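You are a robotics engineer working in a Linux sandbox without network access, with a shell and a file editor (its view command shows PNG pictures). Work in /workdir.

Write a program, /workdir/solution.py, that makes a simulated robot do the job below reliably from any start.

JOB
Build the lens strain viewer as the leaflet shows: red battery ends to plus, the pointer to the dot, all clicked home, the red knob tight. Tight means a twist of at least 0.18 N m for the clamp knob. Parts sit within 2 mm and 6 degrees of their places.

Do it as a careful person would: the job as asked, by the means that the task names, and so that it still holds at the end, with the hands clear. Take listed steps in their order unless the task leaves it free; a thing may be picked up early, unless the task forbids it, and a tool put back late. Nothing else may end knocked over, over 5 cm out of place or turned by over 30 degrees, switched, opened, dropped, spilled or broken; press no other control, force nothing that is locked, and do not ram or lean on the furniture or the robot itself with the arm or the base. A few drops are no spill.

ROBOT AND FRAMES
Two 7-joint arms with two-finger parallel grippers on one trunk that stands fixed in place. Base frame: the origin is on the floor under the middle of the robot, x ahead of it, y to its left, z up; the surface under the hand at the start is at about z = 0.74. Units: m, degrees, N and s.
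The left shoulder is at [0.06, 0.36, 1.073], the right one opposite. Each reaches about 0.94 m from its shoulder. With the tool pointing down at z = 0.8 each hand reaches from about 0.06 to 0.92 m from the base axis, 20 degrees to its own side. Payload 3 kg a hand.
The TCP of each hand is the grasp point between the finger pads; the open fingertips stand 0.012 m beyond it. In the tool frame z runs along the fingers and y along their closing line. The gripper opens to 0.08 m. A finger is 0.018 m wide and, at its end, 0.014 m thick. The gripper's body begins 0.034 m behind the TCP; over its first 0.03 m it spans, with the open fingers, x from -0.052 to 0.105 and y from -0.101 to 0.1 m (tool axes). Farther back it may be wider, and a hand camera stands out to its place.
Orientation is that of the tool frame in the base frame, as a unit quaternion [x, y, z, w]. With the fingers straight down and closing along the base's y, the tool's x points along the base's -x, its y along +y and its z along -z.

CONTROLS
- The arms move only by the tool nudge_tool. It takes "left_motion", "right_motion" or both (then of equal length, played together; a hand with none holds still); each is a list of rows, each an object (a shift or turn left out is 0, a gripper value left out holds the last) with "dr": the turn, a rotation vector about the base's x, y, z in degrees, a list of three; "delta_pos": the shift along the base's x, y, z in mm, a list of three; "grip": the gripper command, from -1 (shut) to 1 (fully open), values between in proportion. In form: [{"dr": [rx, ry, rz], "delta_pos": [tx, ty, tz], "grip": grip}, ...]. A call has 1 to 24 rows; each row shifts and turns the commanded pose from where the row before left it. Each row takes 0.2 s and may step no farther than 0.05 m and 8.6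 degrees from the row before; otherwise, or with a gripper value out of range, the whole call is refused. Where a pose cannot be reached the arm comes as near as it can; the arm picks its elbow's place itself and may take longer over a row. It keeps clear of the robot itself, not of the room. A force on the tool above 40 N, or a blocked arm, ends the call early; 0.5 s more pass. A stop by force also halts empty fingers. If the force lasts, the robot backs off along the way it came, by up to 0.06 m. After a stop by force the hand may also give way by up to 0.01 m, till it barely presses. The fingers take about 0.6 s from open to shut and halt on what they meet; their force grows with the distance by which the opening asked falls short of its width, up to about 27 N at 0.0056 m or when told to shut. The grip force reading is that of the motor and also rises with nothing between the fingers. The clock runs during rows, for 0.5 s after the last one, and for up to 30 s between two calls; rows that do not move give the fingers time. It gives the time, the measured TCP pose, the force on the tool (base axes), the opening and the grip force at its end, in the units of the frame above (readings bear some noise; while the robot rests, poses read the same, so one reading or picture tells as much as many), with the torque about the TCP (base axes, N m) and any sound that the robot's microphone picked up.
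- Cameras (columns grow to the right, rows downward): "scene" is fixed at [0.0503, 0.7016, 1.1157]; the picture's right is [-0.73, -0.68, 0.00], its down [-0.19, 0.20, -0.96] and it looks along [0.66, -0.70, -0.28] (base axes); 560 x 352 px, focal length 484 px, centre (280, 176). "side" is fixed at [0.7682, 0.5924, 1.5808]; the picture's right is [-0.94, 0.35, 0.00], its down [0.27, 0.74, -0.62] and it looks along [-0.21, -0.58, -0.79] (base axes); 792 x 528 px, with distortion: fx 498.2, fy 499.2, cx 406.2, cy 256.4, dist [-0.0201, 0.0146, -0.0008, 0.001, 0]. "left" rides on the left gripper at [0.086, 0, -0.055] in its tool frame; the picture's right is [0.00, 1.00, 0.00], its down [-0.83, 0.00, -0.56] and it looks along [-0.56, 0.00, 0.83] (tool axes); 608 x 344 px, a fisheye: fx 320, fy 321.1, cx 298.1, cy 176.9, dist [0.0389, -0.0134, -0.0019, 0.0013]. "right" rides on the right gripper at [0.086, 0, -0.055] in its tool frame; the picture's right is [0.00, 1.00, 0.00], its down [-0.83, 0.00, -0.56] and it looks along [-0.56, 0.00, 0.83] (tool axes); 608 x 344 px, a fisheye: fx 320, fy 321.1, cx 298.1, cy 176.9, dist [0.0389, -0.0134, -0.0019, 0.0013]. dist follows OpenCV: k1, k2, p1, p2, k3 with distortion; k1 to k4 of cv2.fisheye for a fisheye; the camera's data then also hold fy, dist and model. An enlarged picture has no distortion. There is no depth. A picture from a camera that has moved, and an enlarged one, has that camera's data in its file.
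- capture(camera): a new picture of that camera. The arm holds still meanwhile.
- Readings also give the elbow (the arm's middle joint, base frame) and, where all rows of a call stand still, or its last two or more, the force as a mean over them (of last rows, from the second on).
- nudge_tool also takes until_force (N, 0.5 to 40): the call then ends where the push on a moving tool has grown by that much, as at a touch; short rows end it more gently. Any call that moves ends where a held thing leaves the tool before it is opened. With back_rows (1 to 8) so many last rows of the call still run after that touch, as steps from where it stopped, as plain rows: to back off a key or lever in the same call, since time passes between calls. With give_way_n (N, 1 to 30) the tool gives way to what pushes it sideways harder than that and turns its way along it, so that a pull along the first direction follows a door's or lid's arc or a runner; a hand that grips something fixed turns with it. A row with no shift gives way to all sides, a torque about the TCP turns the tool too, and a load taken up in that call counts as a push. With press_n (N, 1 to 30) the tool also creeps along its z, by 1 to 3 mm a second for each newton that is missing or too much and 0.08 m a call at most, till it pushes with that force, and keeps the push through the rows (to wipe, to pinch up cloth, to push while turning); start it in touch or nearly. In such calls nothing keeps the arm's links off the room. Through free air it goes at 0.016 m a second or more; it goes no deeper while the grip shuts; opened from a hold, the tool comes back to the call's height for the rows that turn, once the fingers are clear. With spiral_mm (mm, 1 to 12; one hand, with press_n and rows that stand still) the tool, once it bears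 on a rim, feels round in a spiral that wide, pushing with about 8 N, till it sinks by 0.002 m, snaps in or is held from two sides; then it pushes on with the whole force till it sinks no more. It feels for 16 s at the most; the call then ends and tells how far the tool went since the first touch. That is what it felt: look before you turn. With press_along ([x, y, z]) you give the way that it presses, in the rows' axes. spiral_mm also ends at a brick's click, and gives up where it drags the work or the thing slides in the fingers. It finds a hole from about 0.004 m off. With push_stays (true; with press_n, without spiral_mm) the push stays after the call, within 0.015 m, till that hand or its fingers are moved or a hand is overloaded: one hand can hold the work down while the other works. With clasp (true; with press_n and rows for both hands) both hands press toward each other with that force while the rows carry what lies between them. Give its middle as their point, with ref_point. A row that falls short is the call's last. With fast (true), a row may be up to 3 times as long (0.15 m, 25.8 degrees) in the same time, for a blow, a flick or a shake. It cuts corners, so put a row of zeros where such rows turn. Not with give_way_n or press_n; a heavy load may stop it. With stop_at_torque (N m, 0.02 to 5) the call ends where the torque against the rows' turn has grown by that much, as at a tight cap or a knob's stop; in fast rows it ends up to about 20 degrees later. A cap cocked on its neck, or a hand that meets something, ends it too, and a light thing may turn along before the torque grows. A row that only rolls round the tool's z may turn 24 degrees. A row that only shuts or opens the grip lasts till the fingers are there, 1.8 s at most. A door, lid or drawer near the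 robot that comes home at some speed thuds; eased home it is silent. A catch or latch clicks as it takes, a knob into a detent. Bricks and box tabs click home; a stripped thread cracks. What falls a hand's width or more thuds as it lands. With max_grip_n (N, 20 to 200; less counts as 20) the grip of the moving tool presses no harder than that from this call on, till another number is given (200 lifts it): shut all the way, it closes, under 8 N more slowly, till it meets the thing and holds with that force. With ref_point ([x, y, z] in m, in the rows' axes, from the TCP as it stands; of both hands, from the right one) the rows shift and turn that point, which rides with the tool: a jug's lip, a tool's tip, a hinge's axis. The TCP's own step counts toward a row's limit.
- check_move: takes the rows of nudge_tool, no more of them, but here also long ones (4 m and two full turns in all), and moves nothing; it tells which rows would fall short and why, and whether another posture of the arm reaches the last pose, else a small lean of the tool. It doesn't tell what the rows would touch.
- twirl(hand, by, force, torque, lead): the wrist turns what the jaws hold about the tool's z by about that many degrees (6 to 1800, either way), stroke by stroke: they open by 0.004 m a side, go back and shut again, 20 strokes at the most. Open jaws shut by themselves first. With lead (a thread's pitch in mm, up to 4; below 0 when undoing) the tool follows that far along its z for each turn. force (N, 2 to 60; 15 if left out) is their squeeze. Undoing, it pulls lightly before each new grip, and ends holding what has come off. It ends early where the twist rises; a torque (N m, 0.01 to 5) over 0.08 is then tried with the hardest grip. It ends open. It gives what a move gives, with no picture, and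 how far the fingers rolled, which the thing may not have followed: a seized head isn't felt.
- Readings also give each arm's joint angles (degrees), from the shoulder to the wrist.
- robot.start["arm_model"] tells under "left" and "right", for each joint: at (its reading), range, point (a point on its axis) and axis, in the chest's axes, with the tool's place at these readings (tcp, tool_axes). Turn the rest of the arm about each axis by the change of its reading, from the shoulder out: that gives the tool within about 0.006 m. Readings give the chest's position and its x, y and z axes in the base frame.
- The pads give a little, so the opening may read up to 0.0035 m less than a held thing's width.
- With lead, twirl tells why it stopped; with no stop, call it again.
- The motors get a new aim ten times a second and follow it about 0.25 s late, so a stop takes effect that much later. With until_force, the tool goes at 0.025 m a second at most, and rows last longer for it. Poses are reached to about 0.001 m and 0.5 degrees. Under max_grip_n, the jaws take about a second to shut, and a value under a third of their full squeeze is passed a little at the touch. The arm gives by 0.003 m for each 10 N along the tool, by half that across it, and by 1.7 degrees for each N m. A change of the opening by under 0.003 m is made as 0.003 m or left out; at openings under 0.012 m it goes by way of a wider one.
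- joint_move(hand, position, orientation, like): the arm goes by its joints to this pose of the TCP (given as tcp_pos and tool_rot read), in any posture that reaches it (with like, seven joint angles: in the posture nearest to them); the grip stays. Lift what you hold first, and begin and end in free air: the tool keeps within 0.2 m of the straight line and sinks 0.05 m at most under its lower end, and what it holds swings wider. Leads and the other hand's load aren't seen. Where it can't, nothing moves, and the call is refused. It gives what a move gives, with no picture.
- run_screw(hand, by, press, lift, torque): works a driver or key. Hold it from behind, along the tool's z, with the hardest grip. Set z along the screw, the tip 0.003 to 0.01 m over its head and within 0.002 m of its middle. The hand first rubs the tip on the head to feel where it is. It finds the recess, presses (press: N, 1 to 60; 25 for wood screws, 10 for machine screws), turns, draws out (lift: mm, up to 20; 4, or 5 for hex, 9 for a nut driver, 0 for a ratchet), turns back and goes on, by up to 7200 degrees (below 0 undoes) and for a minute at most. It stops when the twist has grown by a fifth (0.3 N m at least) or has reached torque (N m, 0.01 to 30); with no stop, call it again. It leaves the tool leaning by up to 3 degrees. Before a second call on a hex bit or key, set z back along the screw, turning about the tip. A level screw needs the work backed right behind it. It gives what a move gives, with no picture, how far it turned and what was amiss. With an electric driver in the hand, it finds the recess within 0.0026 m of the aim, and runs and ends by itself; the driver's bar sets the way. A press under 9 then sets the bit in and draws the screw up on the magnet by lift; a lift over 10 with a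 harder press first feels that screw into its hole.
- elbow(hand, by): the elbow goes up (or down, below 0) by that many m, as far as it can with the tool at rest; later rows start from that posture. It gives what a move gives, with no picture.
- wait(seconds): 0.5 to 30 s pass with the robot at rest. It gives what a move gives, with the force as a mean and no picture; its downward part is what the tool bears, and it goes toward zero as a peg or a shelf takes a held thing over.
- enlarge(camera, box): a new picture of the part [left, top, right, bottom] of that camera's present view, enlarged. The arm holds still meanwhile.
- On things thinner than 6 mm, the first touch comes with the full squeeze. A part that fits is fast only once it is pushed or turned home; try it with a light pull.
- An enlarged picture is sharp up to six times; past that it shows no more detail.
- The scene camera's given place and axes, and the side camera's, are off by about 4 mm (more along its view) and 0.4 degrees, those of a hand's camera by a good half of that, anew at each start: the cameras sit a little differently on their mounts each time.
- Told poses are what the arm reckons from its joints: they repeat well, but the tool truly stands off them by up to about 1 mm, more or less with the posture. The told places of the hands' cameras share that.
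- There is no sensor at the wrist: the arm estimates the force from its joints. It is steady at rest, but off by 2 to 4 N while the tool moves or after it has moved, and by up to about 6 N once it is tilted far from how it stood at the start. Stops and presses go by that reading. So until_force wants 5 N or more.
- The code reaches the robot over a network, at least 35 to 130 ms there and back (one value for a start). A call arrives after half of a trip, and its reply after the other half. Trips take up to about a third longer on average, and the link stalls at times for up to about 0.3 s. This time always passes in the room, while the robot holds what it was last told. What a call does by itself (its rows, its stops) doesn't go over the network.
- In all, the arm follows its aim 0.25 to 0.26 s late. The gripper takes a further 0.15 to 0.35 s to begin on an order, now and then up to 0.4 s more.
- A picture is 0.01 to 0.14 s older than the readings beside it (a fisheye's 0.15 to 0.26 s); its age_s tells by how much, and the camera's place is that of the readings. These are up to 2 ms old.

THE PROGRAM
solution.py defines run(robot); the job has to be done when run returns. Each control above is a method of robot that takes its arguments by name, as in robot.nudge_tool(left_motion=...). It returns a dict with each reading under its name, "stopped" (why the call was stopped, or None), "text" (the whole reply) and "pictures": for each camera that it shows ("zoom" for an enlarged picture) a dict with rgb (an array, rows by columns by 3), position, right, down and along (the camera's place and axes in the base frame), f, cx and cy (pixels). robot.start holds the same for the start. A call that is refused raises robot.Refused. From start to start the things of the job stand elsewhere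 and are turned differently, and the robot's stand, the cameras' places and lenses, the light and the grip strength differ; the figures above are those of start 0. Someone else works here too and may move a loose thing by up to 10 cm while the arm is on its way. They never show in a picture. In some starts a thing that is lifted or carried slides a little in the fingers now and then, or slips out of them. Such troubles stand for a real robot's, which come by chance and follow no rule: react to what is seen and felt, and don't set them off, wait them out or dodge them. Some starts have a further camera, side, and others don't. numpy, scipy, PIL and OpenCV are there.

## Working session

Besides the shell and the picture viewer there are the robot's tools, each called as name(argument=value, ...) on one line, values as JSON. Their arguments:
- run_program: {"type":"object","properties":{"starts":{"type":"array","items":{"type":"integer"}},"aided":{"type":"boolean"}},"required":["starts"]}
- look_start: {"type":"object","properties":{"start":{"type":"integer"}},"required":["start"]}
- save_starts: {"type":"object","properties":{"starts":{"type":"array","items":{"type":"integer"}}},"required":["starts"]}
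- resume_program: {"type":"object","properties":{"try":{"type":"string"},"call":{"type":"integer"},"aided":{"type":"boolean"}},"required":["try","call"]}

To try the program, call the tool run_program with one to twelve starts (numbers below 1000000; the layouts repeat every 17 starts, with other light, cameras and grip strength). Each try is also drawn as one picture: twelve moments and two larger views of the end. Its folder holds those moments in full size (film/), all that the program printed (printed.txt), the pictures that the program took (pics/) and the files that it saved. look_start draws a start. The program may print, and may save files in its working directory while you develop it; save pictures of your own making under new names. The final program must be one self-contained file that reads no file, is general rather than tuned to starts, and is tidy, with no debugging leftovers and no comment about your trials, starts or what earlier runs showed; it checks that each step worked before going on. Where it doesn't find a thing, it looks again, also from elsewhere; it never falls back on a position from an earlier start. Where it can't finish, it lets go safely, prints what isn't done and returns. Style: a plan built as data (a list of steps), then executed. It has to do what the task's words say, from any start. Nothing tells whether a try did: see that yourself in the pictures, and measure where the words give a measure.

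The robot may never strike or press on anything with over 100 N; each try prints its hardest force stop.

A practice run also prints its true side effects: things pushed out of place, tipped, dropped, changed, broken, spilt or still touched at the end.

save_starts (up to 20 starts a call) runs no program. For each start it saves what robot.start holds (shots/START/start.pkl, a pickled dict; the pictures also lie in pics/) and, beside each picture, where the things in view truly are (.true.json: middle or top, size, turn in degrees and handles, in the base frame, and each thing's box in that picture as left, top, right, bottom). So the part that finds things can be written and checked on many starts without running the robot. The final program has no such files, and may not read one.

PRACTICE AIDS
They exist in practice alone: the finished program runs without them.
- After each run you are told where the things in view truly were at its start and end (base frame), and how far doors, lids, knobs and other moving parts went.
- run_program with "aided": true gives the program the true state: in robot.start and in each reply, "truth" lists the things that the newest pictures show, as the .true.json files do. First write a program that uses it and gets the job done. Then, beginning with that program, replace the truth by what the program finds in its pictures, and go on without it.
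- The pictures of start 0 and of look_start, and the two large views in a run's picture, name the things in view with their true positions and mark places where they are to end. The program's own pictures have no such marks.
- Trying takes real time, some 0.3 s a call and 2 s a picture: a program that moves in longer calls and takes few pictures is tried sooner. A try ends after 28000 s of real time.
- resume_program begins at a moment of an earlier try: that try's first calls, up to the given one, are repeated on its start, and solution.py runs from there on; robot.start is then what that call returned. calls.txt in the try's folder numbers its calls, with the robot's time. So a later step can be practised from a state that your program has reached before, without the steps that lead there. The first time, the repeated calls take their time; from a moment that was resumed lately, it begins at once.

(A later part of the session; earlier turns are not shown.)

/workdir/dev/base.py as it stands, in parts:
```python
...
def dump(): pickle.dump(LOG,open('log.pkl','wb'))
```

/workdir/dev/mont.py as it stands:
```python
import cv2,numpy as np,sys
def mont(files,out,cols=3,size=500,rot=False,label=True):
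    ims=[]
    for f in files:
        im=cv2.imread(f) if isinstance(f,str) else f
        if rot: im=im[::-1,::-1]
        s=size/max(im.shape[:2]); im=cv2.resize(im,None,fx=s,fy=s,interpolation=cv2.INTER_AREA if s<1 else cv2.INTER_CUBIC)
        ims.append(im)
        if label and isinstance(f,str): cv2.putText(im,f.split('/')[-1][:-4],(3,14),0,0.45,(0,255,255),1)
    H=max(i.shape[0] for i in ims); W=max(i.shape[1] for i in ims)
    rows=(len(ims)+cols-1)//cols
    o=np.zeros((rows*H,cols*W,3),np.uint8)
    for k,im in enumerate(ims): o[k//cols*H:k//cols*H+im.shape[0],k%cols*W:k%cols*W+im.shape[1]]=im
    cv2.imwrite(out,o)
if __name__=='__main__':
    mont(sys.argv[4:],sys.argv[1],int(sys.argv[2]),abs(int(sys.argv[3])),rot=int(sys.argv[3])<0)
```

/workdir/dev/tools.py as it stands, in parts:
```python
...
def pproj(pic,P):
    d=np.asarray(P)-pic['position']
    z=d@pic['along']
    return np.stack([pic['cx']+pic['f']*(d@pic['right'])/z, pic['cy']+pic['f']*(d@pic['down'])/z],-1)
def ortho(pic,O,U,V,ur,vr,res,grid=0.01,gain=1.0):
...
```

View /workdir/pics/m.png

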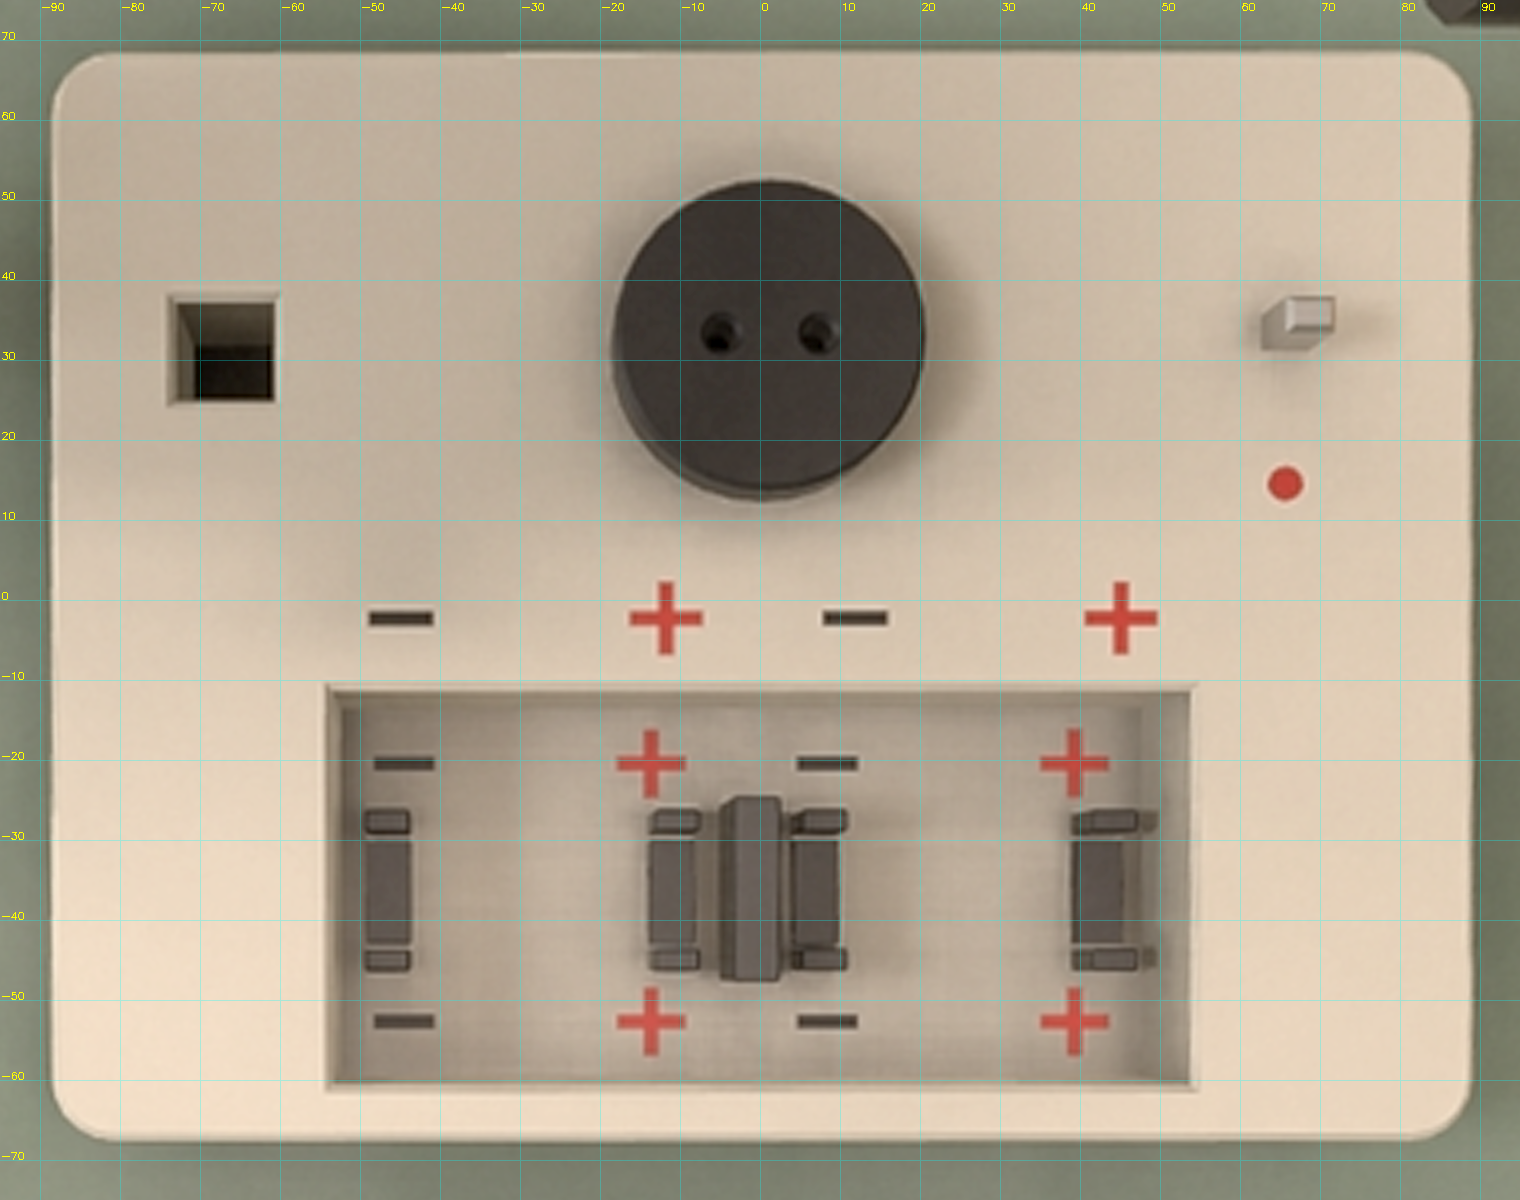

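```bash
mkdir -p /workdir/src; cd /workdir; cat > src/a_geom.py <<'E'
"""Builds the lens strain viewer with two arms and their hand cameras.

Lengths are in mm and angles in degrees. A pose is a 4 x 4 matrix in the base frame.
"""
import cv2
import numpy as np
from scipy.optimize import least_squares
from scipy.spatial.transform import Rotation

X, Y, Z = np.eye(3)


# ---------------------------------------------------------------- poses

def unit(v):
    v = np.asarray(v, float)
    return v / (np.linalg.norm(v, axis=-1, keepdims=True) + 1e-12)


def pose(place=(0, 0, 0), axes=None):
    T = np.eye(4)
    T[:3, 3] = place
    if axes is not None:
        T[:3, :3] = axes
    return T


def shift(x=0.0, y=0.0, z=0.0):
    return pose((x, y, z))


def turn(axis, degrees):
    return pose(axes=Rotation.from_rotvec(unit(axis) * np.radians(degrees)).as_matrix())


def twist(v):
    """The pose for a shift v[:3] and a rotation vector v[3:6] in degrees."""
    return pose(v[:3], Rotation.from_rotvec(v[3:6], degrees=True).as_matrix())


def untwist(T):
    return np.r_[T[:3, 3], Rotation.from_matrix(T[:3, :3]).as_rotvec(degrees=True)]


def inverse(T):
    return pose(-T[:3, :3].T @ T[:3, 3], T[:3, :3].T)


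def apply(T, points):
    return np.asarray(points, float) @ T[:3, :3].T + T[:3, 3]


def frame(place, z, x=X):
    """The pose with the given z axis whose x axis lies nearest to x."""
    z = unit(z)
    x = np.asarray(x, float) - z * (z @ x)
    x = unit(x if np.linalg.norm(x) > 1e-6 else np.cross(z, Y if abs(z[1]) < 0.9 else X))
    return pose(place, np.c_[x, np.cross(z, x), z])


def angle(a, b):
    return np.degrees(np.arccos(np.clip(unit(a) @ unit(b), -1, 1)))


def heading(v):
    return np.degrees(np.arctan2(v[1], v[0]))


def wrap(degrees, period=360):
    return (degrees + period / 2) % period - period / 2


def apart(A, B):
    """The distance and the angle between two poses."""
    d = untwist(inverse(A) @ B)
    return np.linalg.norm(d[:3]), np.linalg.norm(d[3:])


def blend(A, B, share):
    """The pose that share of the way from A to B."""
    axes = twist(untwist(inverse(A) @ B) * share)[:3, :3]
    return pose(A[:3, 3] + share * (B[:3, 3] - A[:3, 3]), A[:3, :3] @ axes)


# ---------------------------------------------------------------- shapes

class Solid:
    """A profile of (radius, z) points swept round an axis, or round a rectangle with the half sides `core`.

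    The profile runs from the underside outward and up. `lines` numbers the points whose rings show
    as edges from any side; other rings count only where they bound the outline.
    """
    GRID, RIM = 0.2, 12.0

    def __init__(self, profile, core=(0, 0), at=None, lines=(), outline=True):
        self.profile, self.core = np.array(profile, float), np.array(core, float)
        self.at = np.eye(4) if at is None else at
        self.lines, self.outline = lines, outline
        filled = self.profile.copy()
        filled[filled[:, 0] == 0, 0] = -self.core.min() - self.RIM - 1
        self.low = np.array([-self.core.min() - 1, filled[:, 1].min() - self.RIM])
        self.high = filled.max(0) + self.RIM
        inside = np.zeros(np.ceil((self.high - self.low) / self.GRID).astype(int)[::-1] + 1, np.uint8)
        cv2.fillPoly(inside, [np.round((filled - self.low) / self.GRID).astype(np.int32)], 1)
        depth = cv2.distanceTransform(inside, cv2.DIST_L2, cv2.DIST_MASK_PRECISE)
        away = cv2.distanceTransform(1 - inside, cv2.DIST_L2, cv2.DIST_MASK_PRECISE)
        self.table = (away - np.maximum(depth - 1, 0)) * self.GRID

    def distance(self, points):
        p = apply(inverse(self.at), points)
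        u, v = np.abs(p[..., 0]) - self.core[0], np.abs(p[..., 1]) - self.core[1]
        r = np.hypot(np.maximum(u, 0), np.maximum(v, 0)) + np.minimum(np.maximum(u, v), 0)
        r0, z0 = np.minimum(r, self.high[0]), np.clip(p[..., 2], self.low[1], self.high[1])
        near = self.table[((z0 - self.low[1]) / self.GRID + 0.5).astype(int),
                          ((r0 - self.low[0]) / self.GRID + 0.5).astype(int)]
        return near + np.hypot(r - r0, p[..., 2] - z0)

    def ring(self, r, z, step):
        """Points round the solid at a profile point, with their outward directions."""
        count = 4 * max(1, int(round(np.pi * r / 2 / step)))
        a = (np.arange(count) + 0.5) * 2 * np.pi / count
        out = np.c_[np.cos(a), np.sin(a)]
        base, outs = [np.sign(out) * self.core], [out]
        for k in (0, 1):
            n = int(round(2 * self.core[k] / step))
            along = ((np.arange(n) + 0.5) / max(n, 1) * 2 - 1) * self.core[k]
            for side in (-1, 1):
                base.append(np.outer(along, np.eye(2)[k]) + side * self.core[1 - k] * np.eye(2)[1 - k])
                outs.append(np.tile(side * np.eye(2)[1 - k], (n, 1)))
        out = np.concatenate(outs)
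        return np.c_[np.concatenate(base) + r * out, np.full(len(out), z)], np.c_[out, np.zeros(len(out))]

    def surface(self, step):
        points = [self.profile[-1:]]
        for a, b in zip(self.profile[:-1], self.profile[1:]):
            points.append(np.linspace(a, b, int(np.ceil(np.linalg.norm(b - a) / step)), endpoint=False))
        return apply(self.at, np.concatenate([self.ring(r, z, step)[0] for r, z in np.concatenate(points)]))

    def edges(self, eye, step):
        """Points and directions of the edges that would show to an eye if nothing were in the way."""
        eye = apply(inverse(self.at), eye)
        run = np.diff(self.profile, axis=0)
        normal = unit(np.c_[run[:, 1], -run[:, 0]])
        points, ways = [np.zeros((0, 3))], [np.zeros((0, 3))]
        for k, (r, z) in enumerate(self.profile[1:-1], 1):
            convex = run[k - 1, 0] * run[k, 1] > run[k - 1, 1] * run[k, 0]
            if k not in self.lines and not (convex and self.outline):
                continue
            p, out = self.ring(r, z, step)
            front = [((eye - p) * (n[0] * out + n[1] * Z)).sum(1) > 0 for n in normal[k - 1:k + 1]]
            keep = front[0] | front[1] if k in self.lines else front[0] != front[1]
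            points.append(p[keep])
            ways.append(np.cross(Z, out[keep]))
        corners = {(a * self.core[0], b * self.core[1]) for a in (-1, 1) for b in (-1, 1)}
        for (r, z), d, n in zip(self.profile, run, normal):
            count = int(np.linalg.norm(d) / step + 0.3)
            if n[0] < 0.2 or count == 0 or not self.outline:
                continue
            for corner in map(np.array, corners):
                e = eye[:2] - corner
                cosine = (r - n[1] * (eye[2] - z) / n[0]) / (np.linalg.norm(e) + 1e-9)
                for side in (-1, 1) if abs(cosine) < 1 else ():
                    a = np.arctan2(e[1], e[0]) + side * np.arccos(cosine)
                    out = np.array([np.cos(a), np.sin(a)])
                    if (out * corner >= 0).all():
                        way = np.r_[d[0] * out, d[1]]
                        points.append(np.r_[corner + r * out, z] + np.outer((np.arange(count) + 0.5) / count, way))
                        ways.append(np.tile(unit(way), (count, 1)))
        return apply(self.at, np.concatenate(points)), np.concatenate(ways) @ self.at[:3, :3].T


def block(half_x, half_y, low, high, at=None, round_by=0.2, **more):
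    return Solid([(0, low), (round_by, low), (round_by, high), (0, high)],
                 (half_x - round_by, half_y - round_by), at, **more)


class Shape:
    """Solids, less the hollows `cuts`, with the closed outlines `marks` drawn on them."""

    def __init__(self, solids, cuts=(), marks=(), step=1.5):
        self.solids, self.cuts, self.step = solids, cuts, step
        self.points = np.concatenate([s.surface(2 * step) for s in solids])
        self.reach = np.linalg.norm(self.points, axis=1).max()
        points, ways = [np.zeros((0, 3))], [np.zeros((0, 3))]
        for corners in marks:
            for a, b in zip(corners, np.roll(corners, -1, 0)):
                count = max(1, int(np.linalg.norm(b - a) / min(step, 1.5)))
                points.append(a + np.outer((np.arange(count) + 0.5) / count, b - a))
                ways.append(np.tile(unit(b - a), (count, 1)))
        self.marks = np.concatenate(points), np.concatenate(ways)

    def distance(self, points):
        d = np.min([s.distance(points) for s in self.solids], 0)
        for cut in self.cuts:
            d = np.maximum(d, -cut.distance(points))
        return d

    def edges(self, eye):
        found = [s.edges(eye, self.step) for s in self.solids] + [self.marks]
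        return np.concatenate([f[0] for f in found]), np.concatenate([f[1] for f in found])


def clearance(points, bodies, limit=50.0):
    """How far each point is from the nearest of the (shape, pose) bodies, up to the limit."""
    d = np.full(points.shape[:-1], float(limit))
    for shape, T in bodies:
        near = ((points - T[:3, 3]) ** 2).sum(-1) < (shape.reach + limit) ** 2
        if near.any():
            d[near] = np.minimum(d[near], shape.distance(apply(inverse(T), points[near])))
    return d


def in_sight(points, eye, bodies, margin=-0.25):
    """Which points no body hides from the eye."""
    steps = np.r_[0.6, 1.2, 2, 3, 4.5, np.arange(6, 30, 2.0), np.arange(30, 130, 4.0)]
    steps = steps[steps < np.linalg.norm(eye - points, axis=1).min(initial=999) - 40]
    rays = points[:, None] + steps[:, None] * unit(eye - points)[:, None]
    return clearance(rays, bodies, 5).min(1, initial=5) > margin


def mark(corners, x, y, z):
    return np.c_[np.array(corners, float), np.zeros(len(corners))] + (x, y, z)


def bar(half_x, half_y):
    return [(-half_x, -half_y), (half_x, -half_y), (half_x, half_y), (-half_x, half_y)]


def cross(arm, half):
    quarter = np.array([(arm, -half), (arm, half), (half, half)])
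    return np.concatenate([quarter @ turn(Z, a)[:2, :2].T for a in (0, 90, 180, 270)])


def disc(radius):
    a = np.linspace(0, 2 * np.pi, 16, endpoint=False)
    return radius * np.c_[np.cos(a), np.sin(a)]

E
cat > src/c_vision.py <<'E'

# ---------------------------------------------------------------- pictures

class View:
    """An enlarged picture, which has no distortion, with the pose of its camera."""

    def __init__(self, picture, mount=np.eye(4)):
        u, _, vt = np.linalg.svd(np.c_[picture["right"], picture["down"], picture["along"]])
        self.told = pose(np.array(picture["position"]) * 1000, u @ vt)
        self.T = self.told @ mount
        self.rgb = np.asarray(picture["rgb"])
        self.f, self.centre = picture["f"], np.array([picture["cx"], picture["cy"]]) - 0.5
        self.blurred = {}
        self.hand = []

    @property
    def eye(self):
        return self.T[:3, 3]

    def project(self, points):
        p = (np.asarray(points, float) - self.eye) @ self.T[:3, :3]
        return self.centre + self.f * p[..., :2] / np.maximum(p[..., 2:], 1.0)

    def rays(self, pixels):
        p = (np.asarray(pixels, float) - self.centre) / self.f
        return unit(np.concatenate([p, np.ones_like(p[..., :1])], -1) @ self.T[:3, :3].T)

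    def on_level(self, pixels, z):
        ray = self.rays(pixels)
        return self.eye + ray * (z - self.eye[2]) / np.minimum(ray[..., 2:], -0.05)

    def scale(self, points):
        """Pixels per mm at these points."""
        return self.f / np.maximum((np.asarray(points, float) - self.eye) @ self.T[:3, 2], 1.0)

    def holds(self, pixels, margin=3):
        return ((pixels > margin) & (pixels < np.array(self.rgb.shape[1::-1]) - 1 - margin)).all(-1)

    def sample(self, pixels, blur=1.0):
        """Log colours at a two-dimensional array of pixels."""
        level = max(0, int(round(2 * np.log2(blur / 0.7))))
        if level not in self.blurred:
            smooth = cv2.GaussianBlur(self.rgb.astype(np.float32), (0, 0), 0.7 * 2 ** (level / 2))
            self.blurred[level] = np.log(smooth + 25)
        pixels = pixels.astype(np.float32)
        return cv2.remap(self.blurred[level], pixels[..., 0], pixels[..., 1], cv2.INTER_LINEAR,
                         borderMode=cv2.BORDER_REPLICATE)


def visible_edges(view, shape, T, others=()):
    """The points and directions, in the shape's frame, of the edges that the view should show."""
    points, ways = shape.edges(apply(inverse(T), view.eye))
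    world = apply(T, points)
    keep = view.holds(view.project(world))
    keep[keep] = in_sight(world[keep], view.eye, [(shape, T), *others])
    if view.hand:
        keep[keep] = in_sight(world[keep], view.eye, view.hand, 0.5)
    return points[keep], ways[keep]


def match_edges(view, T, points, ways, width):
    """Seeks each edge point within `width` mm across its edge.

    Gives the pixels found, the unit directions across the edges and a weight for each, 0 where none shows.
    """
    if len(points) == 0:
        return np.zeros((0, 2)), np.zeros((0, 2)), np.zeros(0)
    world = apply(T, points)
    pixels, scale = view.project(world), view.scale(world)
    along = unit(view.project(apply(T, points + 0.1 * ways)) - pixels)
    across = along[:, ::-1] * (1, -1)
    pitch = max(0.5, width * np.median(scale) / 10)
    count = int(np.ceil(max(width * np.median(scale), 1.5) / pitch)) + 2
    offsets = np.arange(-count, count + 1) * pitch
    line = pixels[:, None] + offsets[:, None] * across[:, None]
    spread = np.maximum(0.3 * scale, 1)[:, None, None] * along[:, None]
    colours = sum(view.sample(line + k * spread, 0.7 * pitch) for k in (-1, 0, 1)) / 3
    slope = np.linalg.norm(colours[:, 2:] - colours[:, :-2], axis=2) / (2 * pitch) * max(1.5, pitch)
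    before, middle, after = slope[:, :-2], slope[:, 1:-1], slope[:, 2:]
    peaks = np.where((middle >= before) & (middle > after), middle, 0)
    best = (np.sqrt(peaks) * np.exp(-0.5 * (offsets[2:-2] / offsets[-3]) ** 2)).argmax(1)
    a, b, c, strength = (m[np.arange(len(best)), best] for m in (before, middle, after, peaks))
    offset = offsets[2:-2][best] + pitch * np.clip(0.5 * (a - c) / np.minimum(a - 2 * b + c, -1e-6), -0.5, 0.5)
    return pixels + offset[:, None] * across, across, np.clip((strength - 0.02) / 0.06, 0, 1)


def fit(shape, start, views, widths=(3, 1.5, 0.8, 0.4), leeway=(20, 20, 20, 30, 30, 30), axes=None, others=(),
        riding=None):
    """Moves a shape from `start` onto its edges in the views.

    `leeway` tells how far the pose may be off, along and about `axes` (else the base's). With `riding`,
    one pose for each view, the shape's pose is meant relative to these. Gives the pose and the share of
    the expected edges that were found.
    """
    axes = np.eye(3) if axes is None else axes[:3, :3]
    riding = riding or [np.eye(4)] * len(views)
    stiffness = 1 / np.array(leeway, float) ** 2
    state, share = np.zeros(6), 0.0

    def placed(v):
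        return pose(start[:3, 3] + axes @ v[:3], twist(np.r_[0, 0, 0, axes @ v[3:]])[:3, :3] @ start[:3, :3])

    for width in widths:
        T = placed(state)
        edges = [visible_edges(view, shape, base @ T, others) for view, base in zip(views, riding)]
        if sum(len(points) for points, _ in edges) < 12:
            return T, 0.0
        for _ in range(2):
            T = placed(state)
            found = [match_edges(view, base @ T, *e, width) for view, base, e in zip(views, riding, edges)]
            weight = np.concatenate([f[2] for f in found])

            def misses(v):
                parts = []
                for view, base, (points, _), (pixels, across, _) in zip(views, riding, edges, found):
                    world = apply(base @ placed(v), points)
                    parts.append(((view.project(world) - pixels) * across).sum(1) / view.scale(world))
                return np.concatenate(parts)

            miss = misses(state)
            slopes = np.stack([(misses(state + 0.01 * e) - miss) / 0.01 for e in np.eye(6)], 1)
            step = np.zeros(6)
            for spread in (0.6, 0.4, 0.25, 0.25):
                w = weight / (1 + ((miss + slopes @ step) / (spread * width)) ** 2) ** 2 / max(width, 0.7) ** 2
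                step = -np.linalg.solve(slopes.T @ (slopes * w[:, None]) + np.diag(stiffness),
                                        slopes.T @ (w * miss) + stiffness * state)
            state = state + step
            share = np.mean(np.minimum(2 * weight, 1) * (np.abs(miss + slopes @ step) < max(0.25, 0.35 * width)))
    return placed(state), share

E
cat > dev/lib.py <<'E'
import glob,pickle,sys
sys.path.insert(0,'/workdir/dev')
from mont import mont
from tools import ortho
for _f in sorted(glob.glob('/workdir/src/[a-y]_*.py')):
    exec(compile(open(_f).read(),_f,'exec'))
np.set_printoptions(precision=2,suppress=True,linewidth=200)
def overlay(view,items,zoom=1,others=(),gain=1.3):
    im=(255*(view.rgb[:,:,::-1]/255.)**(1/gain)).astype(np.uint8)
    im=cv2.resize(im,None,fx=zoom,fy=zoom,interpolation=cv2.INTER_CUBIC)
    for shape,T in items:
        p,w=visible_edges(view,shape,T,others)
        for u in (view.project(apply(T,p))+0.5)*zoom-0.5: cv2.circle(im,tuple(np.round(u*16).astype(int)),12,(255,0,255),-1,cv2.LINE_AA,4)
    return im
def rect(view,T,ur,vr,res,grid=10,gain=1.3):
    pic=dict(rgb=view.rgb,position=view.eye/1000,right=view.T[:3,0],down=view.T[:3,1],along=view.T[:3,2],f=view.f,cx=view.centre[0]+.5,cy=view.centre[1]+.5)
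    return ortho(pic,T[:3,3]/1000,T[:3,0],T[:3,1],np.array(ur)/1000,np.array(vr)/1000,res/1000,grid/1000,gain)
E
cat > dev/hfit.py <<'E'
from lib import *
D0=dict(top=36,rc=8.,mx=-2.2,m1=45.6,m2=12.,pa=4.5,ph=0.9,ma=4.,mh=0.9,dx=14.8,dy=-66.5,dr=2.2,sx=32.,sr=20.,sh=8.,cx=32.,cy=68.,ch=6.3,cz=0.8,bx=-36.4,bhx=24.9,bhy=54.5,bz=0.8,fz=-24.,fx=17.8,f1=48.,f2=10.,hc=1.0,hy=6.,hr=1.6)
def housing(d):
    g=type('o',(),d)
    body=Solid([(0,-g.top),(g.rc,-g.top),(g.rc,-g.hc),(g.rc-g.hc,0),(0,0)],(69-g.rc,90-g.rc))
    sock=Solid([(0,0),(g.sr,0),(g.sr,g.sh-1),(g.sr-1,g.sh),(0,g.sh)],at=shift(g.sx),lines=(1,))
    marks=[mark(cross(g.pa,g.ph),g.mx,y,0) for y in (-g.m1,g.m2)]+[mark(bar(g.mh,g.ma),g.mx,y,0) for y in (g.m1,-g.m2)]+[mark(disc(g.dr),g.dx,g.dy,0)]
    marks+=[mark(bar(g.ch,g.ch),g.cx,g.cy,-g.cz),mark(bar(g.bhx,g.bhy),g.bx,0,-g.bz)]
    for s in (-1,1):
        marks+=[mark(cross(g.pa,g.ph),g.bx+s*g.fx,y,g.fz) for y in (-g.f1,g.f2)]+[mark(bar(g.mh,g.ma),g.bx+s*g.fx,y,g.fz) for y in (g.f1,-g.f2)]
    cuts=[block(g.bhx+.3,g.bhy+.3,g.fz,10,shift(g.bx)),block(g.ch+.3,g.ch+.3,-20,10,shift(g.cx,g.cy))]
    return Shape([body,sock],cuts,marks,step=2.5)
if __name__=='__main__':
    H=housing(D0)
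    for run in sys.argv[1:]:
        E=[e for e in pickle.load(open(run,'rb')) if e['tag']=='housing']
        C=np.array([t for t in E[0]['truth'] if t['name']=='viewer housing'][0]['centre'])*1000
        ims=[]
        for e in E:
            v=View(e['pic'])
            T,s=fit(H,shift(C[0],C[1],776),[v],(8,5,3,1.5,0.8,0.5))
            print(e['cam'],untwist(T)-[C[0],C[1],776,0,0,0],round(s,2))
            ims.append(overlay(v,[(H,T)],1.5))
        mont([ims[0],ims[2]],'/workdir/pics/m.png',2,912)
E
time python3 dev/hfit.py runs/006_start0/log.pkl runs/006_start13/log.pkl
```

```text
left [-1.67  1.2   1.37 -0.04 -1.09  0.09] 0.55
left [-0.1   0.66 -0.61 -0.09 -0.9   0.17] 0.62
left [ 0.85  1.44  0.77  0.21 -0.92  0.24] 0.64
left [ 2.09  0.95  0.66 -0.05 -0.19  0.2 ] 0.5
left [-1.5  -0.86  0.63 -0.29 -0.82  0.09] 0.61
left [-1.59  0.82  0.82 -0.16 -0.79  0.16] 0.55
right [-1.2   2.05 -0.51 -0.78 -0.36 -0.23] 0.57
right [ 1.71  1.95 -1.12 -0.02 -0.38 -0.  ] 0.61
right [ 0.    2.39 -0.77 -0.59 -0.56 -0.04] 0.64
right [-0.53  2.13 -0.45 -0.7   0.    0.03] 0.57
right [ 0.48  1.08 -0.97  0.49 -0.56  0.11] 0.68
right [ 0.54  1.91 -0.88 -0.26 -0.04 -0.  ] 0.55
left [ 1.06  0.5   1.15 -0.82 -0.29 -0.01] 0.52
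left [ 1.18 -0.    1.51  0.19 -0.87 -0.01] 0.54
left [-0.66 -0.88  1.82  0.27 -0.97 -0.05] 0.59
left [-1.32 -0.08  2.35  0.22 -0.09 -0.08] 0.56
left [ 1.17  1.43  1.77 -0.11 -0.92 -0.26] 0.55
left [ 0.82 -0.05  1.51  0.07 -0.93 -0.09] 0.51
right [-2.12 -0.81  4.18 -1.05  0.06  0.42] 0.52
right [-2.6  -1.31  3.45 -0.16 -0.55  0.23] 0.56
right [-0.46 -0.27  4.09 -0.57 -0.98  0.06] 0.5
right [ 0.42  1.66  4.85 -0.47 -0.25  0.21] 0.56
right [-4.44 -0.24  3.74  0.24 -0.52  0.31] 0.64
right [-2.3  -1.17  4.16 -0.22 -0.59  0.29] 0.53
real	0m3.716s
user	0m3.358s
sys	0m0.296s
```

View /workdir/pics/m.png

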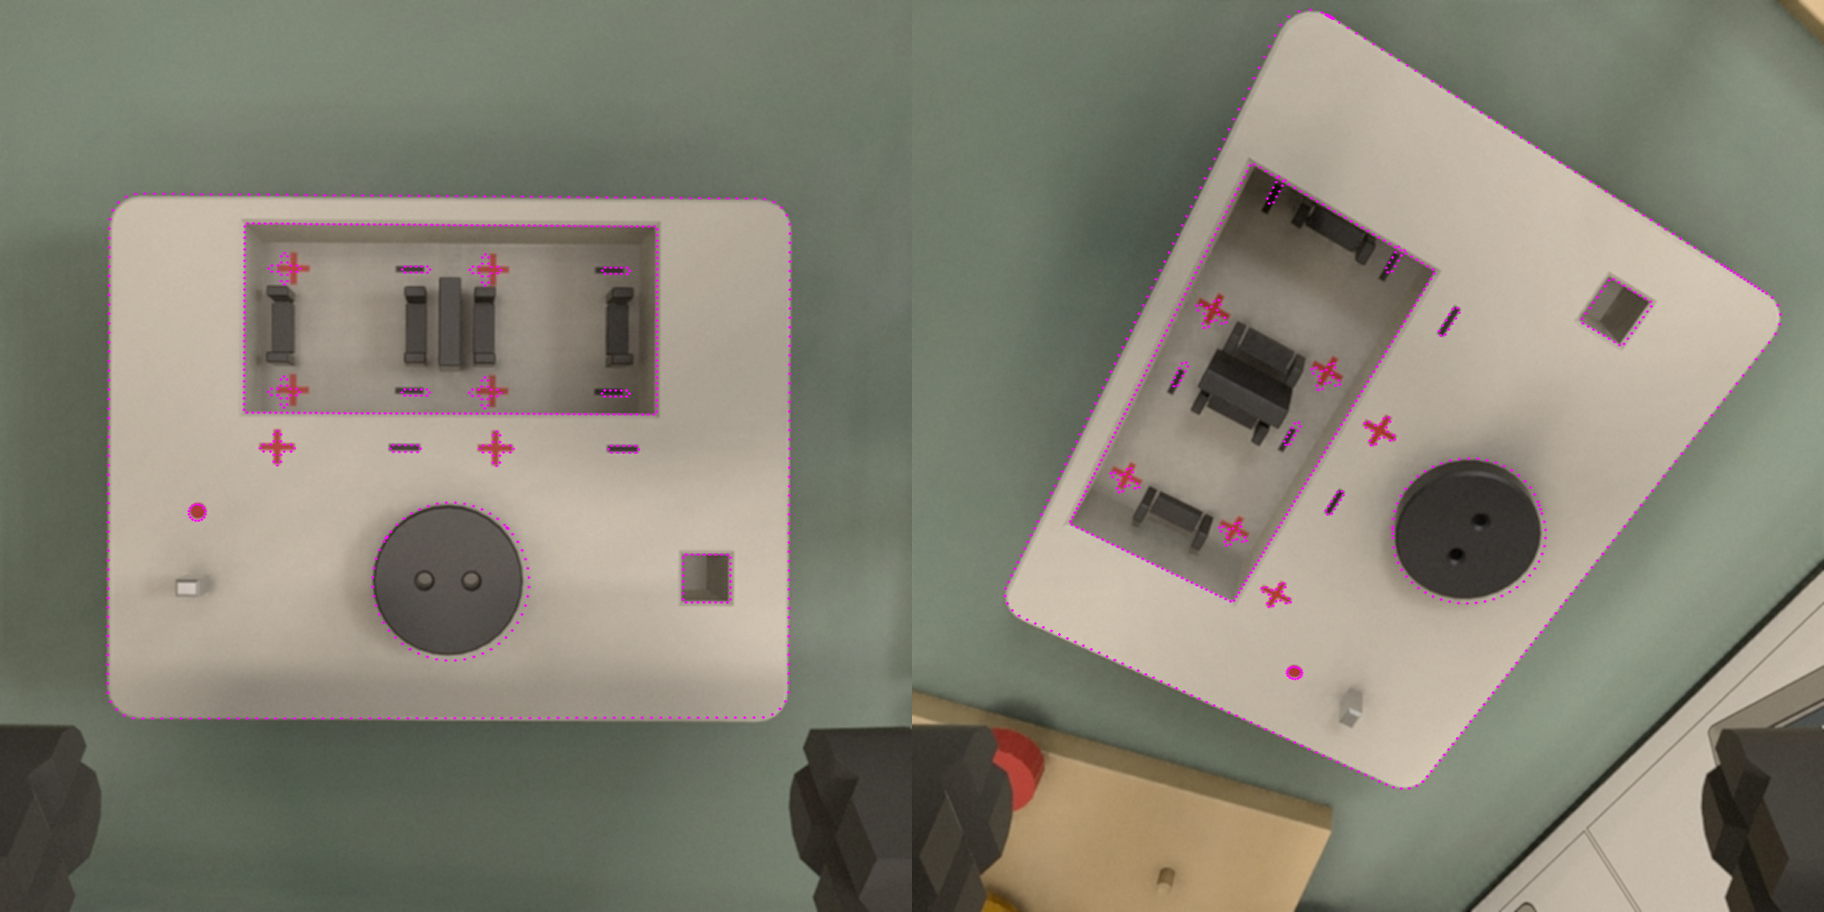

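```bash
cd /workdir; cat > dev/dims.py <<'E'
from lib import *
from scipy.spatial import cKDTree
def refine(build,d,free,groups,widths=(2,1.5,1,0.7,0.5,0.4),leeway=(20,20,20,30,30,30),prior=1.0):
    """groups: list of [views, T, others]; each group has its own pose"""
    d=dict(d); d0=dict(d)
    for w in widths:
        S=build(d); pert=[build({**d,k:d[k]+0.02}) for k in free]
        n=len(free); A=np.eye(n+6*len(groups))*1e-3; b=np.zeros(len(A)); tot=[]
        for i,k in enumerate(free): A[i,i]+=0.05/prior**2; b[i]+=0.05/prior**2*(d[k]-d0[k])
        for gi,g in enumerate(groups):
            views,T,oth=g
            T,sh=fit(S,T,views,(w,),leeway,others=oth); g[1]=T; tot.append(sh)
            for v in views:
                P,W=visible_edges(v,S,T,oth)
                if len(P)==0: continue
                pix,ac,wt=match_edges(v,T,P,W,w)
                f=lambda T_,P_:((v.project(apply(T_,P_))-pix)*ac).sum(1)/v.scale(apply(T_,P_))
                m=f(T,P); J=np.zeros((len(P),len(A)))
                eye=apply(inverse(T),v.eye)
                for i,S2 in enumerate(pert):
                    P2,W2=S2.edges(eye); dd,j=cKDTree(np.c_[P2,np.abs(W2)]).query(np.c_[P,np.abs(W)])
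                    J[:,i]=np.where(dd<0.08,(f(T,P2[j])-m)/0.02,0)
                for i in range(6):
                    e=np.zeros(6); e[i]=0.01
                    J[:,n+6*gi+i]=(f(T@twist(e),P)-m)/0.01
                ww=wt/(1+(m/(0.5*w))**2)**2
                A+=J.T@(J*ww[:,None]); b+=J.T@(ww*m)
        s=-np.linalg.solve(A,b)
        for i,k in enumerate(free): d[k]+=s[i]
        for gi,g in enumerate(groups): g[1]=g[1]@twist(s[n+6*gi:n+6*gi+6])
        print(w,'share %.2f'%np.mean(tot),flush=True)
    print({k:round(float(v),2) for k,v in d.items()})
    return d
E
cat > dev/hfit2.py <<'E'
from dims import *
from hfit import housing,D0
d=dict(D0,sr=19.2,f1=45.5,f2=12,hc=0.8); G=[]; info=[]
H=housing(d)
for run in sys.argv[1:]:
    E=[e for e in pickle.load(open(run,'rb')) if e['tag']=='housing']
    C=np.array([t for t in E[0]['truth'] if t['name']=='viewer housing'][0]['centre'])*1000
    for e in E:
        v=View(e['pic']); T,s=fit(H,shift(C[0],C[1],776),[v],(8,5,3,1.5)); G.append([[v],T,()]); info.append((e['cam'],C,e))
d=refine(housing,d,[k for k in d if k not in('hy','hr')],G,(1.5,1,1,0.7,0.7,0.5,0.5,0.5))
for g,(c,C,e) in zip(G,info): print(c,untwist(g[1])-[C[0],C[1],776,0,0,0])
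pickle.dump((d,[(g[0][0].told,g[1],i[0],i[1],i[2]['read']) for g,i in zip(G,info)]),open('/workdir/dev/h.pkl','wb'))
E
time python3 dev/hfit2.py runs/006_start0/log.pkl runs/006_start13/log.pkl
```

```text
1.5 share 0.88
1 share 0.97
1 share 0.97
0.7 share 0.96
0.7 share 0.96
0.5 share 0.96
0.5 share 0.96
0.5 share 0.96
{'top': 35.07, 'rc': 8.4, 'mx': -2.98, 'm1': 45.16, 'm2': 12.19, 'pa': 4.5, 'ph': 0.83, 'ma': 3.44, 'mh': 0.79, 'dx': 13.96, 'dy': -65.89, 'dr': 1.98, 'sx': 30.95, 'sr': 19.11, 'sh': 7.66, 'cx': 30.95, 'cy': 67.92, 'ch': 6.15, 'cz': 1.32, 'bx': -36.95, 'bhx': 24.88, 'bhy': 54.22, 'bz': 1.3, 'fz': -22.87, 'fx': 17.47, 'f1': 45.13, 'f2': 12.19, 'hc': 1.28, 'hy': 6.0, 'hr': 1.6}
left [-1.06  1.03  1.55  0.31 -0.06  0.15]
left [-0.05  0.49  0.53  0.02 -0.06  0.23]
left [ 1.43  1.45  1.03  0.04 -0.14  0.19]
left [ 2.62  0.98  1.02 -0.03 -0.16  0.18]
left [-0.95 -1.04  1.08  0.02  0.02  0.21]
left [-0.96  0.62  1.09  0.09 -0.09  0.19]
right [-0.55  1.73 -0.81  0.02  0.42 -0.02]
right [ 1.93  1.9  -0.26  0.04  0.32  0.02]
right [ 0.6   2.2  -0.51 -0.27  0.22  0.01]
right [-0.33  1.95 -0.62 -0.31 -0.08 -0.  ]
right [ 1.02  1.16 -0.57  0.28  0.21  0.02]
right [ 1.09  1.58 -0.52  0.12  0.34 -0.01]
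left [ 1.65 -0.08  1.58  0.15 -0.05 -0.14]
left [ 1.4  -0.04  2.4   0.2  -0.14 -0.07]
left [-0.1  -0.8   2.11  0.02 -0.15 -0.1 ]
left [-1.23  0.07  2.21 -0.09 -0.08 -0.1 ]
left [ 1.66  1.15  2.37  0.21  0.01 -0.11]
left [ 1.41 -0.21  1.88  0.18 -0.14 -0.12]
right [-1.51 -1.37  4.69 -0.02  0.26  0.29]
right [-2.4  -1.32  4.35 -0.15  0.18  0.21]
right [ 0.05 -0.56  4.62 -0.21 -0.04  0.22]
right [ 0.55  1.46  4.61 -0.07 -0.26  0.23]
right [-3.91 -0.17  4.17  0.07  0.29  0.23]
right [-1.7  -1.31  4.52 -0.11  0.14  0.27]
real	0m18.358s
user	0m32.107s
sys	0m0.614s
```

```bash
cd /workdir; cat > dev/he.py <<'E'
from lib import *
d,V=pickle.load(open('/workdir/dev/h.pkl','rb'))
for k in range(4):
    vs=V[6*k:6*k+6]; C=vs[0][3]
    for fixz in (None,776):
        def res(x):
            M=twist(x[:6]); Hh=shift(C[0]+x[6],C[1]+x[7],776+(x[8] if fixz is None else 0))@turn(Z,x[9]); r=[]
            for told,T,*_ in vs:
                T2=told@M@inverse(told)@T
                e=untwist(inverse(Hh)@T2); r+=list(e/[0.4,0.4,0.4,0.1,0.1,0.07])
            return np.r_[r,x[:6]/[2,2,2.5,.25,.25,.25],x[8]/100]
        s=least_squares(res,np.zeros(10)); cov=np.sqrt(np.diag(np.linalg.inv(s.jac.T@s.jac)))
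        print(vs[0][2],s.x,'+-',cov)
    print(res(s.x)[:36].reshape(6,6)*[0.4,0.4,0.4,0.1,0.1,0.07])
E
python3 dev/he.py
python3 - <<'E'
import sys; sys.path.insert(0,'/workdir/dev')
from lib import *
for s in range(0,17,4):
    st=pickle.load(open(f'/workdir/shots/{s}/start.pkl','rb'))
    for h in('left','right'):
        m=st['arm_model'][h]; v=View(st['pictures'][h])
        T=pose(np.array(st[h+'_tcp_pos'])*1000,Rotation.from_quat(st[h+'_tool_rot']).as_matrix())
        c=inverse(T)@v.told; print(c[:3,3],c[:3,2]*100,c[:3,0]*100, st['pictures'][h]['cx'],st['pictures'][h]['fy'],st['pictures'][h]['dist'])
E
```

```text
left [-0.33  2.47 -1.15  0.03 -0.19  0.15  1.09 -0.39  2.97 -0.01] +- [0.35 0.46 0.93 0.04 0.07 0.16 0.22 0.22 1.   0.17]
left [-0.49  1.33  1.55  0.03 -0.16  0.07  1.01 -0.44  0.    0.07] +- [  0.35   0.26   0.17   0.04   0.07   0.15   0.21   0.22 100.     0.16]
[[-0.77  0.09  0.24  0.16 -0.04 -0.  ]
 [ 0.86 -0.1  -0.05 -0.07 -0.04  0.01]
 [ 0.28 -0.22  0.11  0.   -0.02 -0.01]
 [-0.08  0.16  0.11  0.03 -0.06 -0.02]
 [ 0.08 -0.02  0.17 -0.08 -0.06  0.01]
 [-0.36  0.1  -0.1  -0.04 -0.07  0.01]]
right [-0.08 -0.86 -3.05 -0.34 -0.06  0.02  0.35  1.44  2.46 -0.04] +- [0.36 0.47 0.93 0.04 0.07 0.15 0.22 0.22 1.   0.16]
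right [ 0.08 -1.8  -0.81 -0.35 -0.09  0.1   0.29  1.47  0.   -0.12] +- [  0.35   0.26   0.17   0.04   0.07   0.15   0.21   0.22 100.     0.16]
[[-0.73 -0.16  0.03 -0.06  0.07 -0.01]
 [ 0.67  0.21  0.08  0.03 -0.03  0.01]
 [ 0.25  0.04  0.12  0.02  0.01  0.  ]
 [-0.14 -0.01  0.01  0.03 -0.   -0.  ]
 [ 0.12 -0.02  0.06 -0.01  0.02  0.01]
 [-0.17 -0.07  0.08  0.06 -0.01 -0.01]]
left [ 1.48 -0.99 -0.06  0.1  -0.12 -0.08  0.15  0.9   1.68 -0.08] +- [0.34 0.4  0.79 0.04 0.07 0.15 0.22 0.22 0.85 0.16]
left [ 1.44 -1.6   1.47  0.1  -0.12 -0.08  0.08  0.86  0.   -0.08] +- [  0.34   0.26   0.17   0.04   0.07   0.15   0.21   0.22 100.     0.16]
[[-0.45 -0.02  0.1   0.02  0.05  0.01]
 [ 0.55  0.15  0.1   0.05 -0.04  0.  ]
 [-0.   -0.13 -0.06  0.04  0.03 -0.  ]
 [-0.03  0.05  0.04  0.05  0.02 -0.01]
 [ 0.07 -0.06  0.2   0.04 -0.04 -0.01]
 [-0.14  0.02 -0.    0.04 -0.05  0.01]]
right [ 2.   -0.93  1.48 -0.18  0.09  0.16 -1.78  1.    3.05  0.12] +- [0.34 0.4  0.79 0.04 0.07 0.15 0.22 0.22 0.85 0.16]
right [ 2.07 -2.03  4.26 -0.18  0.09  0.17 -1.9   1.07  0.    0.12] +- [  0.34   0.26   0.17   0.04   0.07   0.15   0.21   0.22 100.     0.16]
[[-0.85  0.    0.42  0.07  0.08  0.  ]
 [ 0.7  -0.04  0.03  0.02 -0.01  0.  ]
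 [ 0.16  0.1   0.22  0.02 -0.   -0.01]
 [-0.01  0.11  0.2   0.05 -0.06 -0.  ]
 [ 0.24 -0.12 -0.22  0.02  0.06 -0.  ]
 [-0.24 -0.04  0.03  0.01 -0.04  0.01]]
[ 85.09  -0.13 -54.37] [-56.22  -0.12  82.7 ] [ -0.13 100.     0.06] 298.1 321.1 [ 0.04 -0.01 -0.    0.  ]
[ 85.4   1.3 -55.2] [-56.19   0.03  82.72] [  0.04 100.    -0.01] 298.1 321.1 [ 0.04 -0.01 -0.    0.  ]
[ 86.5  -0.2 -54.5] [-56.26  -0.05  82.67] [  0.01 100.     0.07] 298.1 321.1 [ 0.04 -0.01 -0.    0.  ]
[ 85.51  -1.05 -54.93] [-56.25  -0.17  82.68] [ -0.04 100.     0.18] 298.1 321.1 [ 0.04 -0.01 -0.    0.  ]
[ 85.2   0.  -54.6] [-56.22   0.01  82.7 ] [ -0.04 100.    -0.05] 298.1 321.1 [ 0.04 -0.01 -0.    0.  ]
[ 85.9   1.3 -55. ] [-56.23   0.02  82.69] [ -0.03 100.    -0.04] 298.1 321.1 [ 0.04 -0.01 -0.    0.  ]
[ 85.2   0.8 -54.6] [-56.23   0.07  82.69] [  0.   100.    -0.08] 298.1 321.1 [ 0.04 -0.01 -0.    0.  ]
[ 86.8    0.87 -55.  ] [-56.29   0.02  82.65] [ -0.1  100.    -0.09] 298.1 321.1 [ 0.04 -0.01 -0.    0.  ]
[ 85.4    0.77 -54.4 ] [-56.34  -0.02  82.62] [ -0.01 100.     0.02] 298.1 321.1 [ 0.04 -0.01 -0.    0.  ]
[ 86.6    0.67 -55.1 ] [-56.41  -0.1   82.57] [ -0.04 100.     0.1 ] 298.1 321.1 [ 0.04 -0.01 -0.    0.  ]
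```

```bash
cd /workdir; python3 - <<'E'
import sys; sys.path.insert(0,'/workdir/dev')
from lib import *
for run in ('0','13'):
  for e in pickle.load(open(f'runs/006_start{run}/log.pkl','rb')):
    h=e['cam']; st=e['read']; v=View(e['pic'])
    T=pose(np.array(st[h+'_tcp_pos'])*1000,Rotation.from_quat(st[h+'_tool_rot']).as_matrix())
    c=inverse(T)@v.told; print(h,e['tag'],c[:3,3],'world diff',v.eye-apply(T,[86,0,-55]),T[:3,3],c[:3,2]*100)
E
```

```text
left fing [ 85.09  -0.13 -54.47] world diff [ 0.91 -0.13 -0.53] [ 509.6  233.  1076.2] [-56.22  -0.12  82.7 ]
left fing [ 85.09  -0.13 -54.47] world diff [ 0.91 -0.13 -0.53] [ 509.6  233.  1076.2] [-56.2   -0.12  82.71]
left fing [ 85.09  -0.13 -54.47] world diff [ 0.91 -0.13 -0.53] [ 509.6  233.  1076.2] [-56.22  -0.12  82.7 ]
left housing [ 85.07  -0.   -55.11] world diff [ 0.87 -0.   -0.33] [681.   45.3 999.1] [-56.15  -0.05  82.74]
left housing [ 84.88  -0.12 -54.44] world diff [ 1.12 -0.12 -0.56] [652.3   4.5 880.9] [-56.28  -0.11  82.66]
left housing [ 85.17   0.76 -54.74] world diff [ 1.04 -0.28 -0.4 ] [664.9  28.3 929.8] [-56.27   0.04  82.66]
left housing [ 86.04   0.53 -54.79] world diff [ 0.53 -0.11 -0.19] [688.6  29.9 928.5] [-56.27  -0.01  82.67]
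left housing [ 85.38  -0.72 -54.73] world diff [ 0.91 -0.03 -0.37] [659.9 -15.8 929.7] [-56.2   -0.06  82.71]
left housing [ 85.16   0.24 -54.76] world diff [ 0.71  0.24 -0.51] [699.3   4.7 853.4] [-56.24  -0.02  82.69]
right fing [ 85.4   1.3 -55.2] world diff [0.6 1.3 0.2] [ 511.9 -273.6 1051. ] [-56.19   0.03  82.72]
right fing [ 85.4   1.3 -55.2] world diff [0.6 1.3 0.2] [ 511.9 -273.6 1051. ] [-56.19   0.03  82.72]
right fing [ 85.4   1.3 -55.2] world diff [0.6 1.3 0.2] [ 511.9 -273.6 1051. ] [-56.19   0.03  82.72]
right housing [ 85.44   1.13 -54.91] world diff [ 0.46  1.12 -0.35] [680.8 -44.6 998.1] [-56.28   0.12  82.66]
right housing [ 85.37   1.49 -54.91] world diff [ 0.63  1.49 -0.08] [652.2   5.7 881.1] [-56.26  -0.05  82.68]
right housing [ 84.42   0.1  -55.48] world diff [0.73 1.47 0.21] [665.1 -18.2 928.6] [-56.25  -0.1   82.68]
right housing [ 84.71  -0.84 -55.03] world diff [ 0.36  1.48 -0.19] [688.1 -21.2 928.8] [-56.3    0.01  82.65]
right housing [ 86.63   1.39 -54.81] world diff [ 0.65  1.4  -0.09] [661.1  25.5 928.6] [-56.26   0.01  82.67]
right housing [ 85.55   0.98 -55.21] world diff [0.49 0.98 0.04] [699.1   4.9 854.4] [-56.37  -0.04  82.6 ]
left hand [ 85.3   -0.79 -54.55] world diff [ 0.79 -0.76 -0.33] [ 499.6  157.3 1093.5] [-56.23   0.04  82.69]
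left hand [ 85.68  -0.67 -54.58] world diff [ 0.68 -0.52 -0.02] [ 500.   155.3 1093.4] [-56.37  -0.02  82.6 ]
left fing [ 85.4    0.83 -54.4 ] world diff [ 0.6   0.83 -0.6 ] [ 588.9  286.  1046. ] [-56.2    0.17  82.71]
left fing [ 85.4    0.83 -54.4 ] world diff [ 0.6   0.83 -0.6 ] [ 588.9  286.  1046. ] [-56.2    0.17  82.71]
left fing [ 85.4    0.83 -54.4 ] world diff [ 0.6   0.83 -0.6 ] [ 588.9  286.  1046. ] [-56.2    0.17  82.71]
left housing [ 85.19   1.06 -54.86] world diff [ 0.59  1.06 -0.57] [518.7  55.6 926.6] [-56.19   0.06  82.72]
left housing [ 85.4    0.83 -54.2 ] world diff [ 0.6   0.83 -0.8 ] [452.9  54.9 881.4] [-56.27   0.08  82.66]
left housing [ 86.14   0.5  -54.57] world diff [ 0.33  0.43 -0.39] [464.7  78.1 928.7] [-56.01   0.23  82.84]
left housing [ 86.51  -0.12 -54.26] world diff [ 0.1   0.64 -0.64] [488.6  80.4 929.1] [-56.19   0.04  82.72]
left housing [ 84.92   0.35 -54.78] world diff [ 0.39  1.   -0.41] [461.3  33.8 929.4] [-56.26   0.13  82.67]
left housing [ 85.43   1.06 -54.61] world diff [ 0.39  1.06 -0.56] [499.   54.8 853. ] [-56.21   0.22  82.71]
right fing [ 86.9   0.5 -55.2] world diff [-0.9  0.5  0.2] [ 573.5 -181.1  994.7] [-56.17   0.12  82.74]
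right fing [ 86.9   0.5 -55.2] world diff [-0.9  0.5  0.2] [ 573.5 -181.1  994.7] [-56.17   0.12  82.74]
right fing [ 86.9   0.5 -55.2] world diff [-0.9  0.5  0.2] [ 573.5 -181.1  994.7] [-56.17   0.12  82.74]
right housing [ 87.3    0.61 -54.29] world diff [-1.47  0.61  0.14] [518.9  54.4 926.9] [-56.24   0.23  82.69]
right housing [ 87.19   0.97 -55.17] world diff [-1.19  0.97  0.17] [453.1  55.3 879.7] [-56.15   0.01  82.75]
right housing [ 85.91   1.64 -55.38] world diff [-1.34  0.96  0.35] [464.3  31.5 928.8] [-56.41   0.13  82.57]
right housing [ 84.52   1.14 -55.56] world diff [-1.61  1.07  0.29] [487.4  29.  928.6] [-56.27   0.04  82.67]
right housing [ 87.05  -0.88 -54.57] world diff [-1.38  0.28 -0.24] [461.5  76.2 928.9] [-56.29   0.06  82.65]
right housing [ 87.4    0.63 -54.79] world diff [-1.39  0.63  0.29] [498.8  54.8 853.1] [-56.23   0.15  82.7 ]
left hand [ 86.38  -0.36 -55.08] world diff [0.36 0.28 0.27] [ 498.9  157.8 1094.5] [-56.31   0.01  82.64]
left hand [ 85.97  -0.41 -55.69] world diff [ 0.41  0.56 -0.41] [ 499.1  155.9 1093.8] [-56.27  -0.05  82.67]
```

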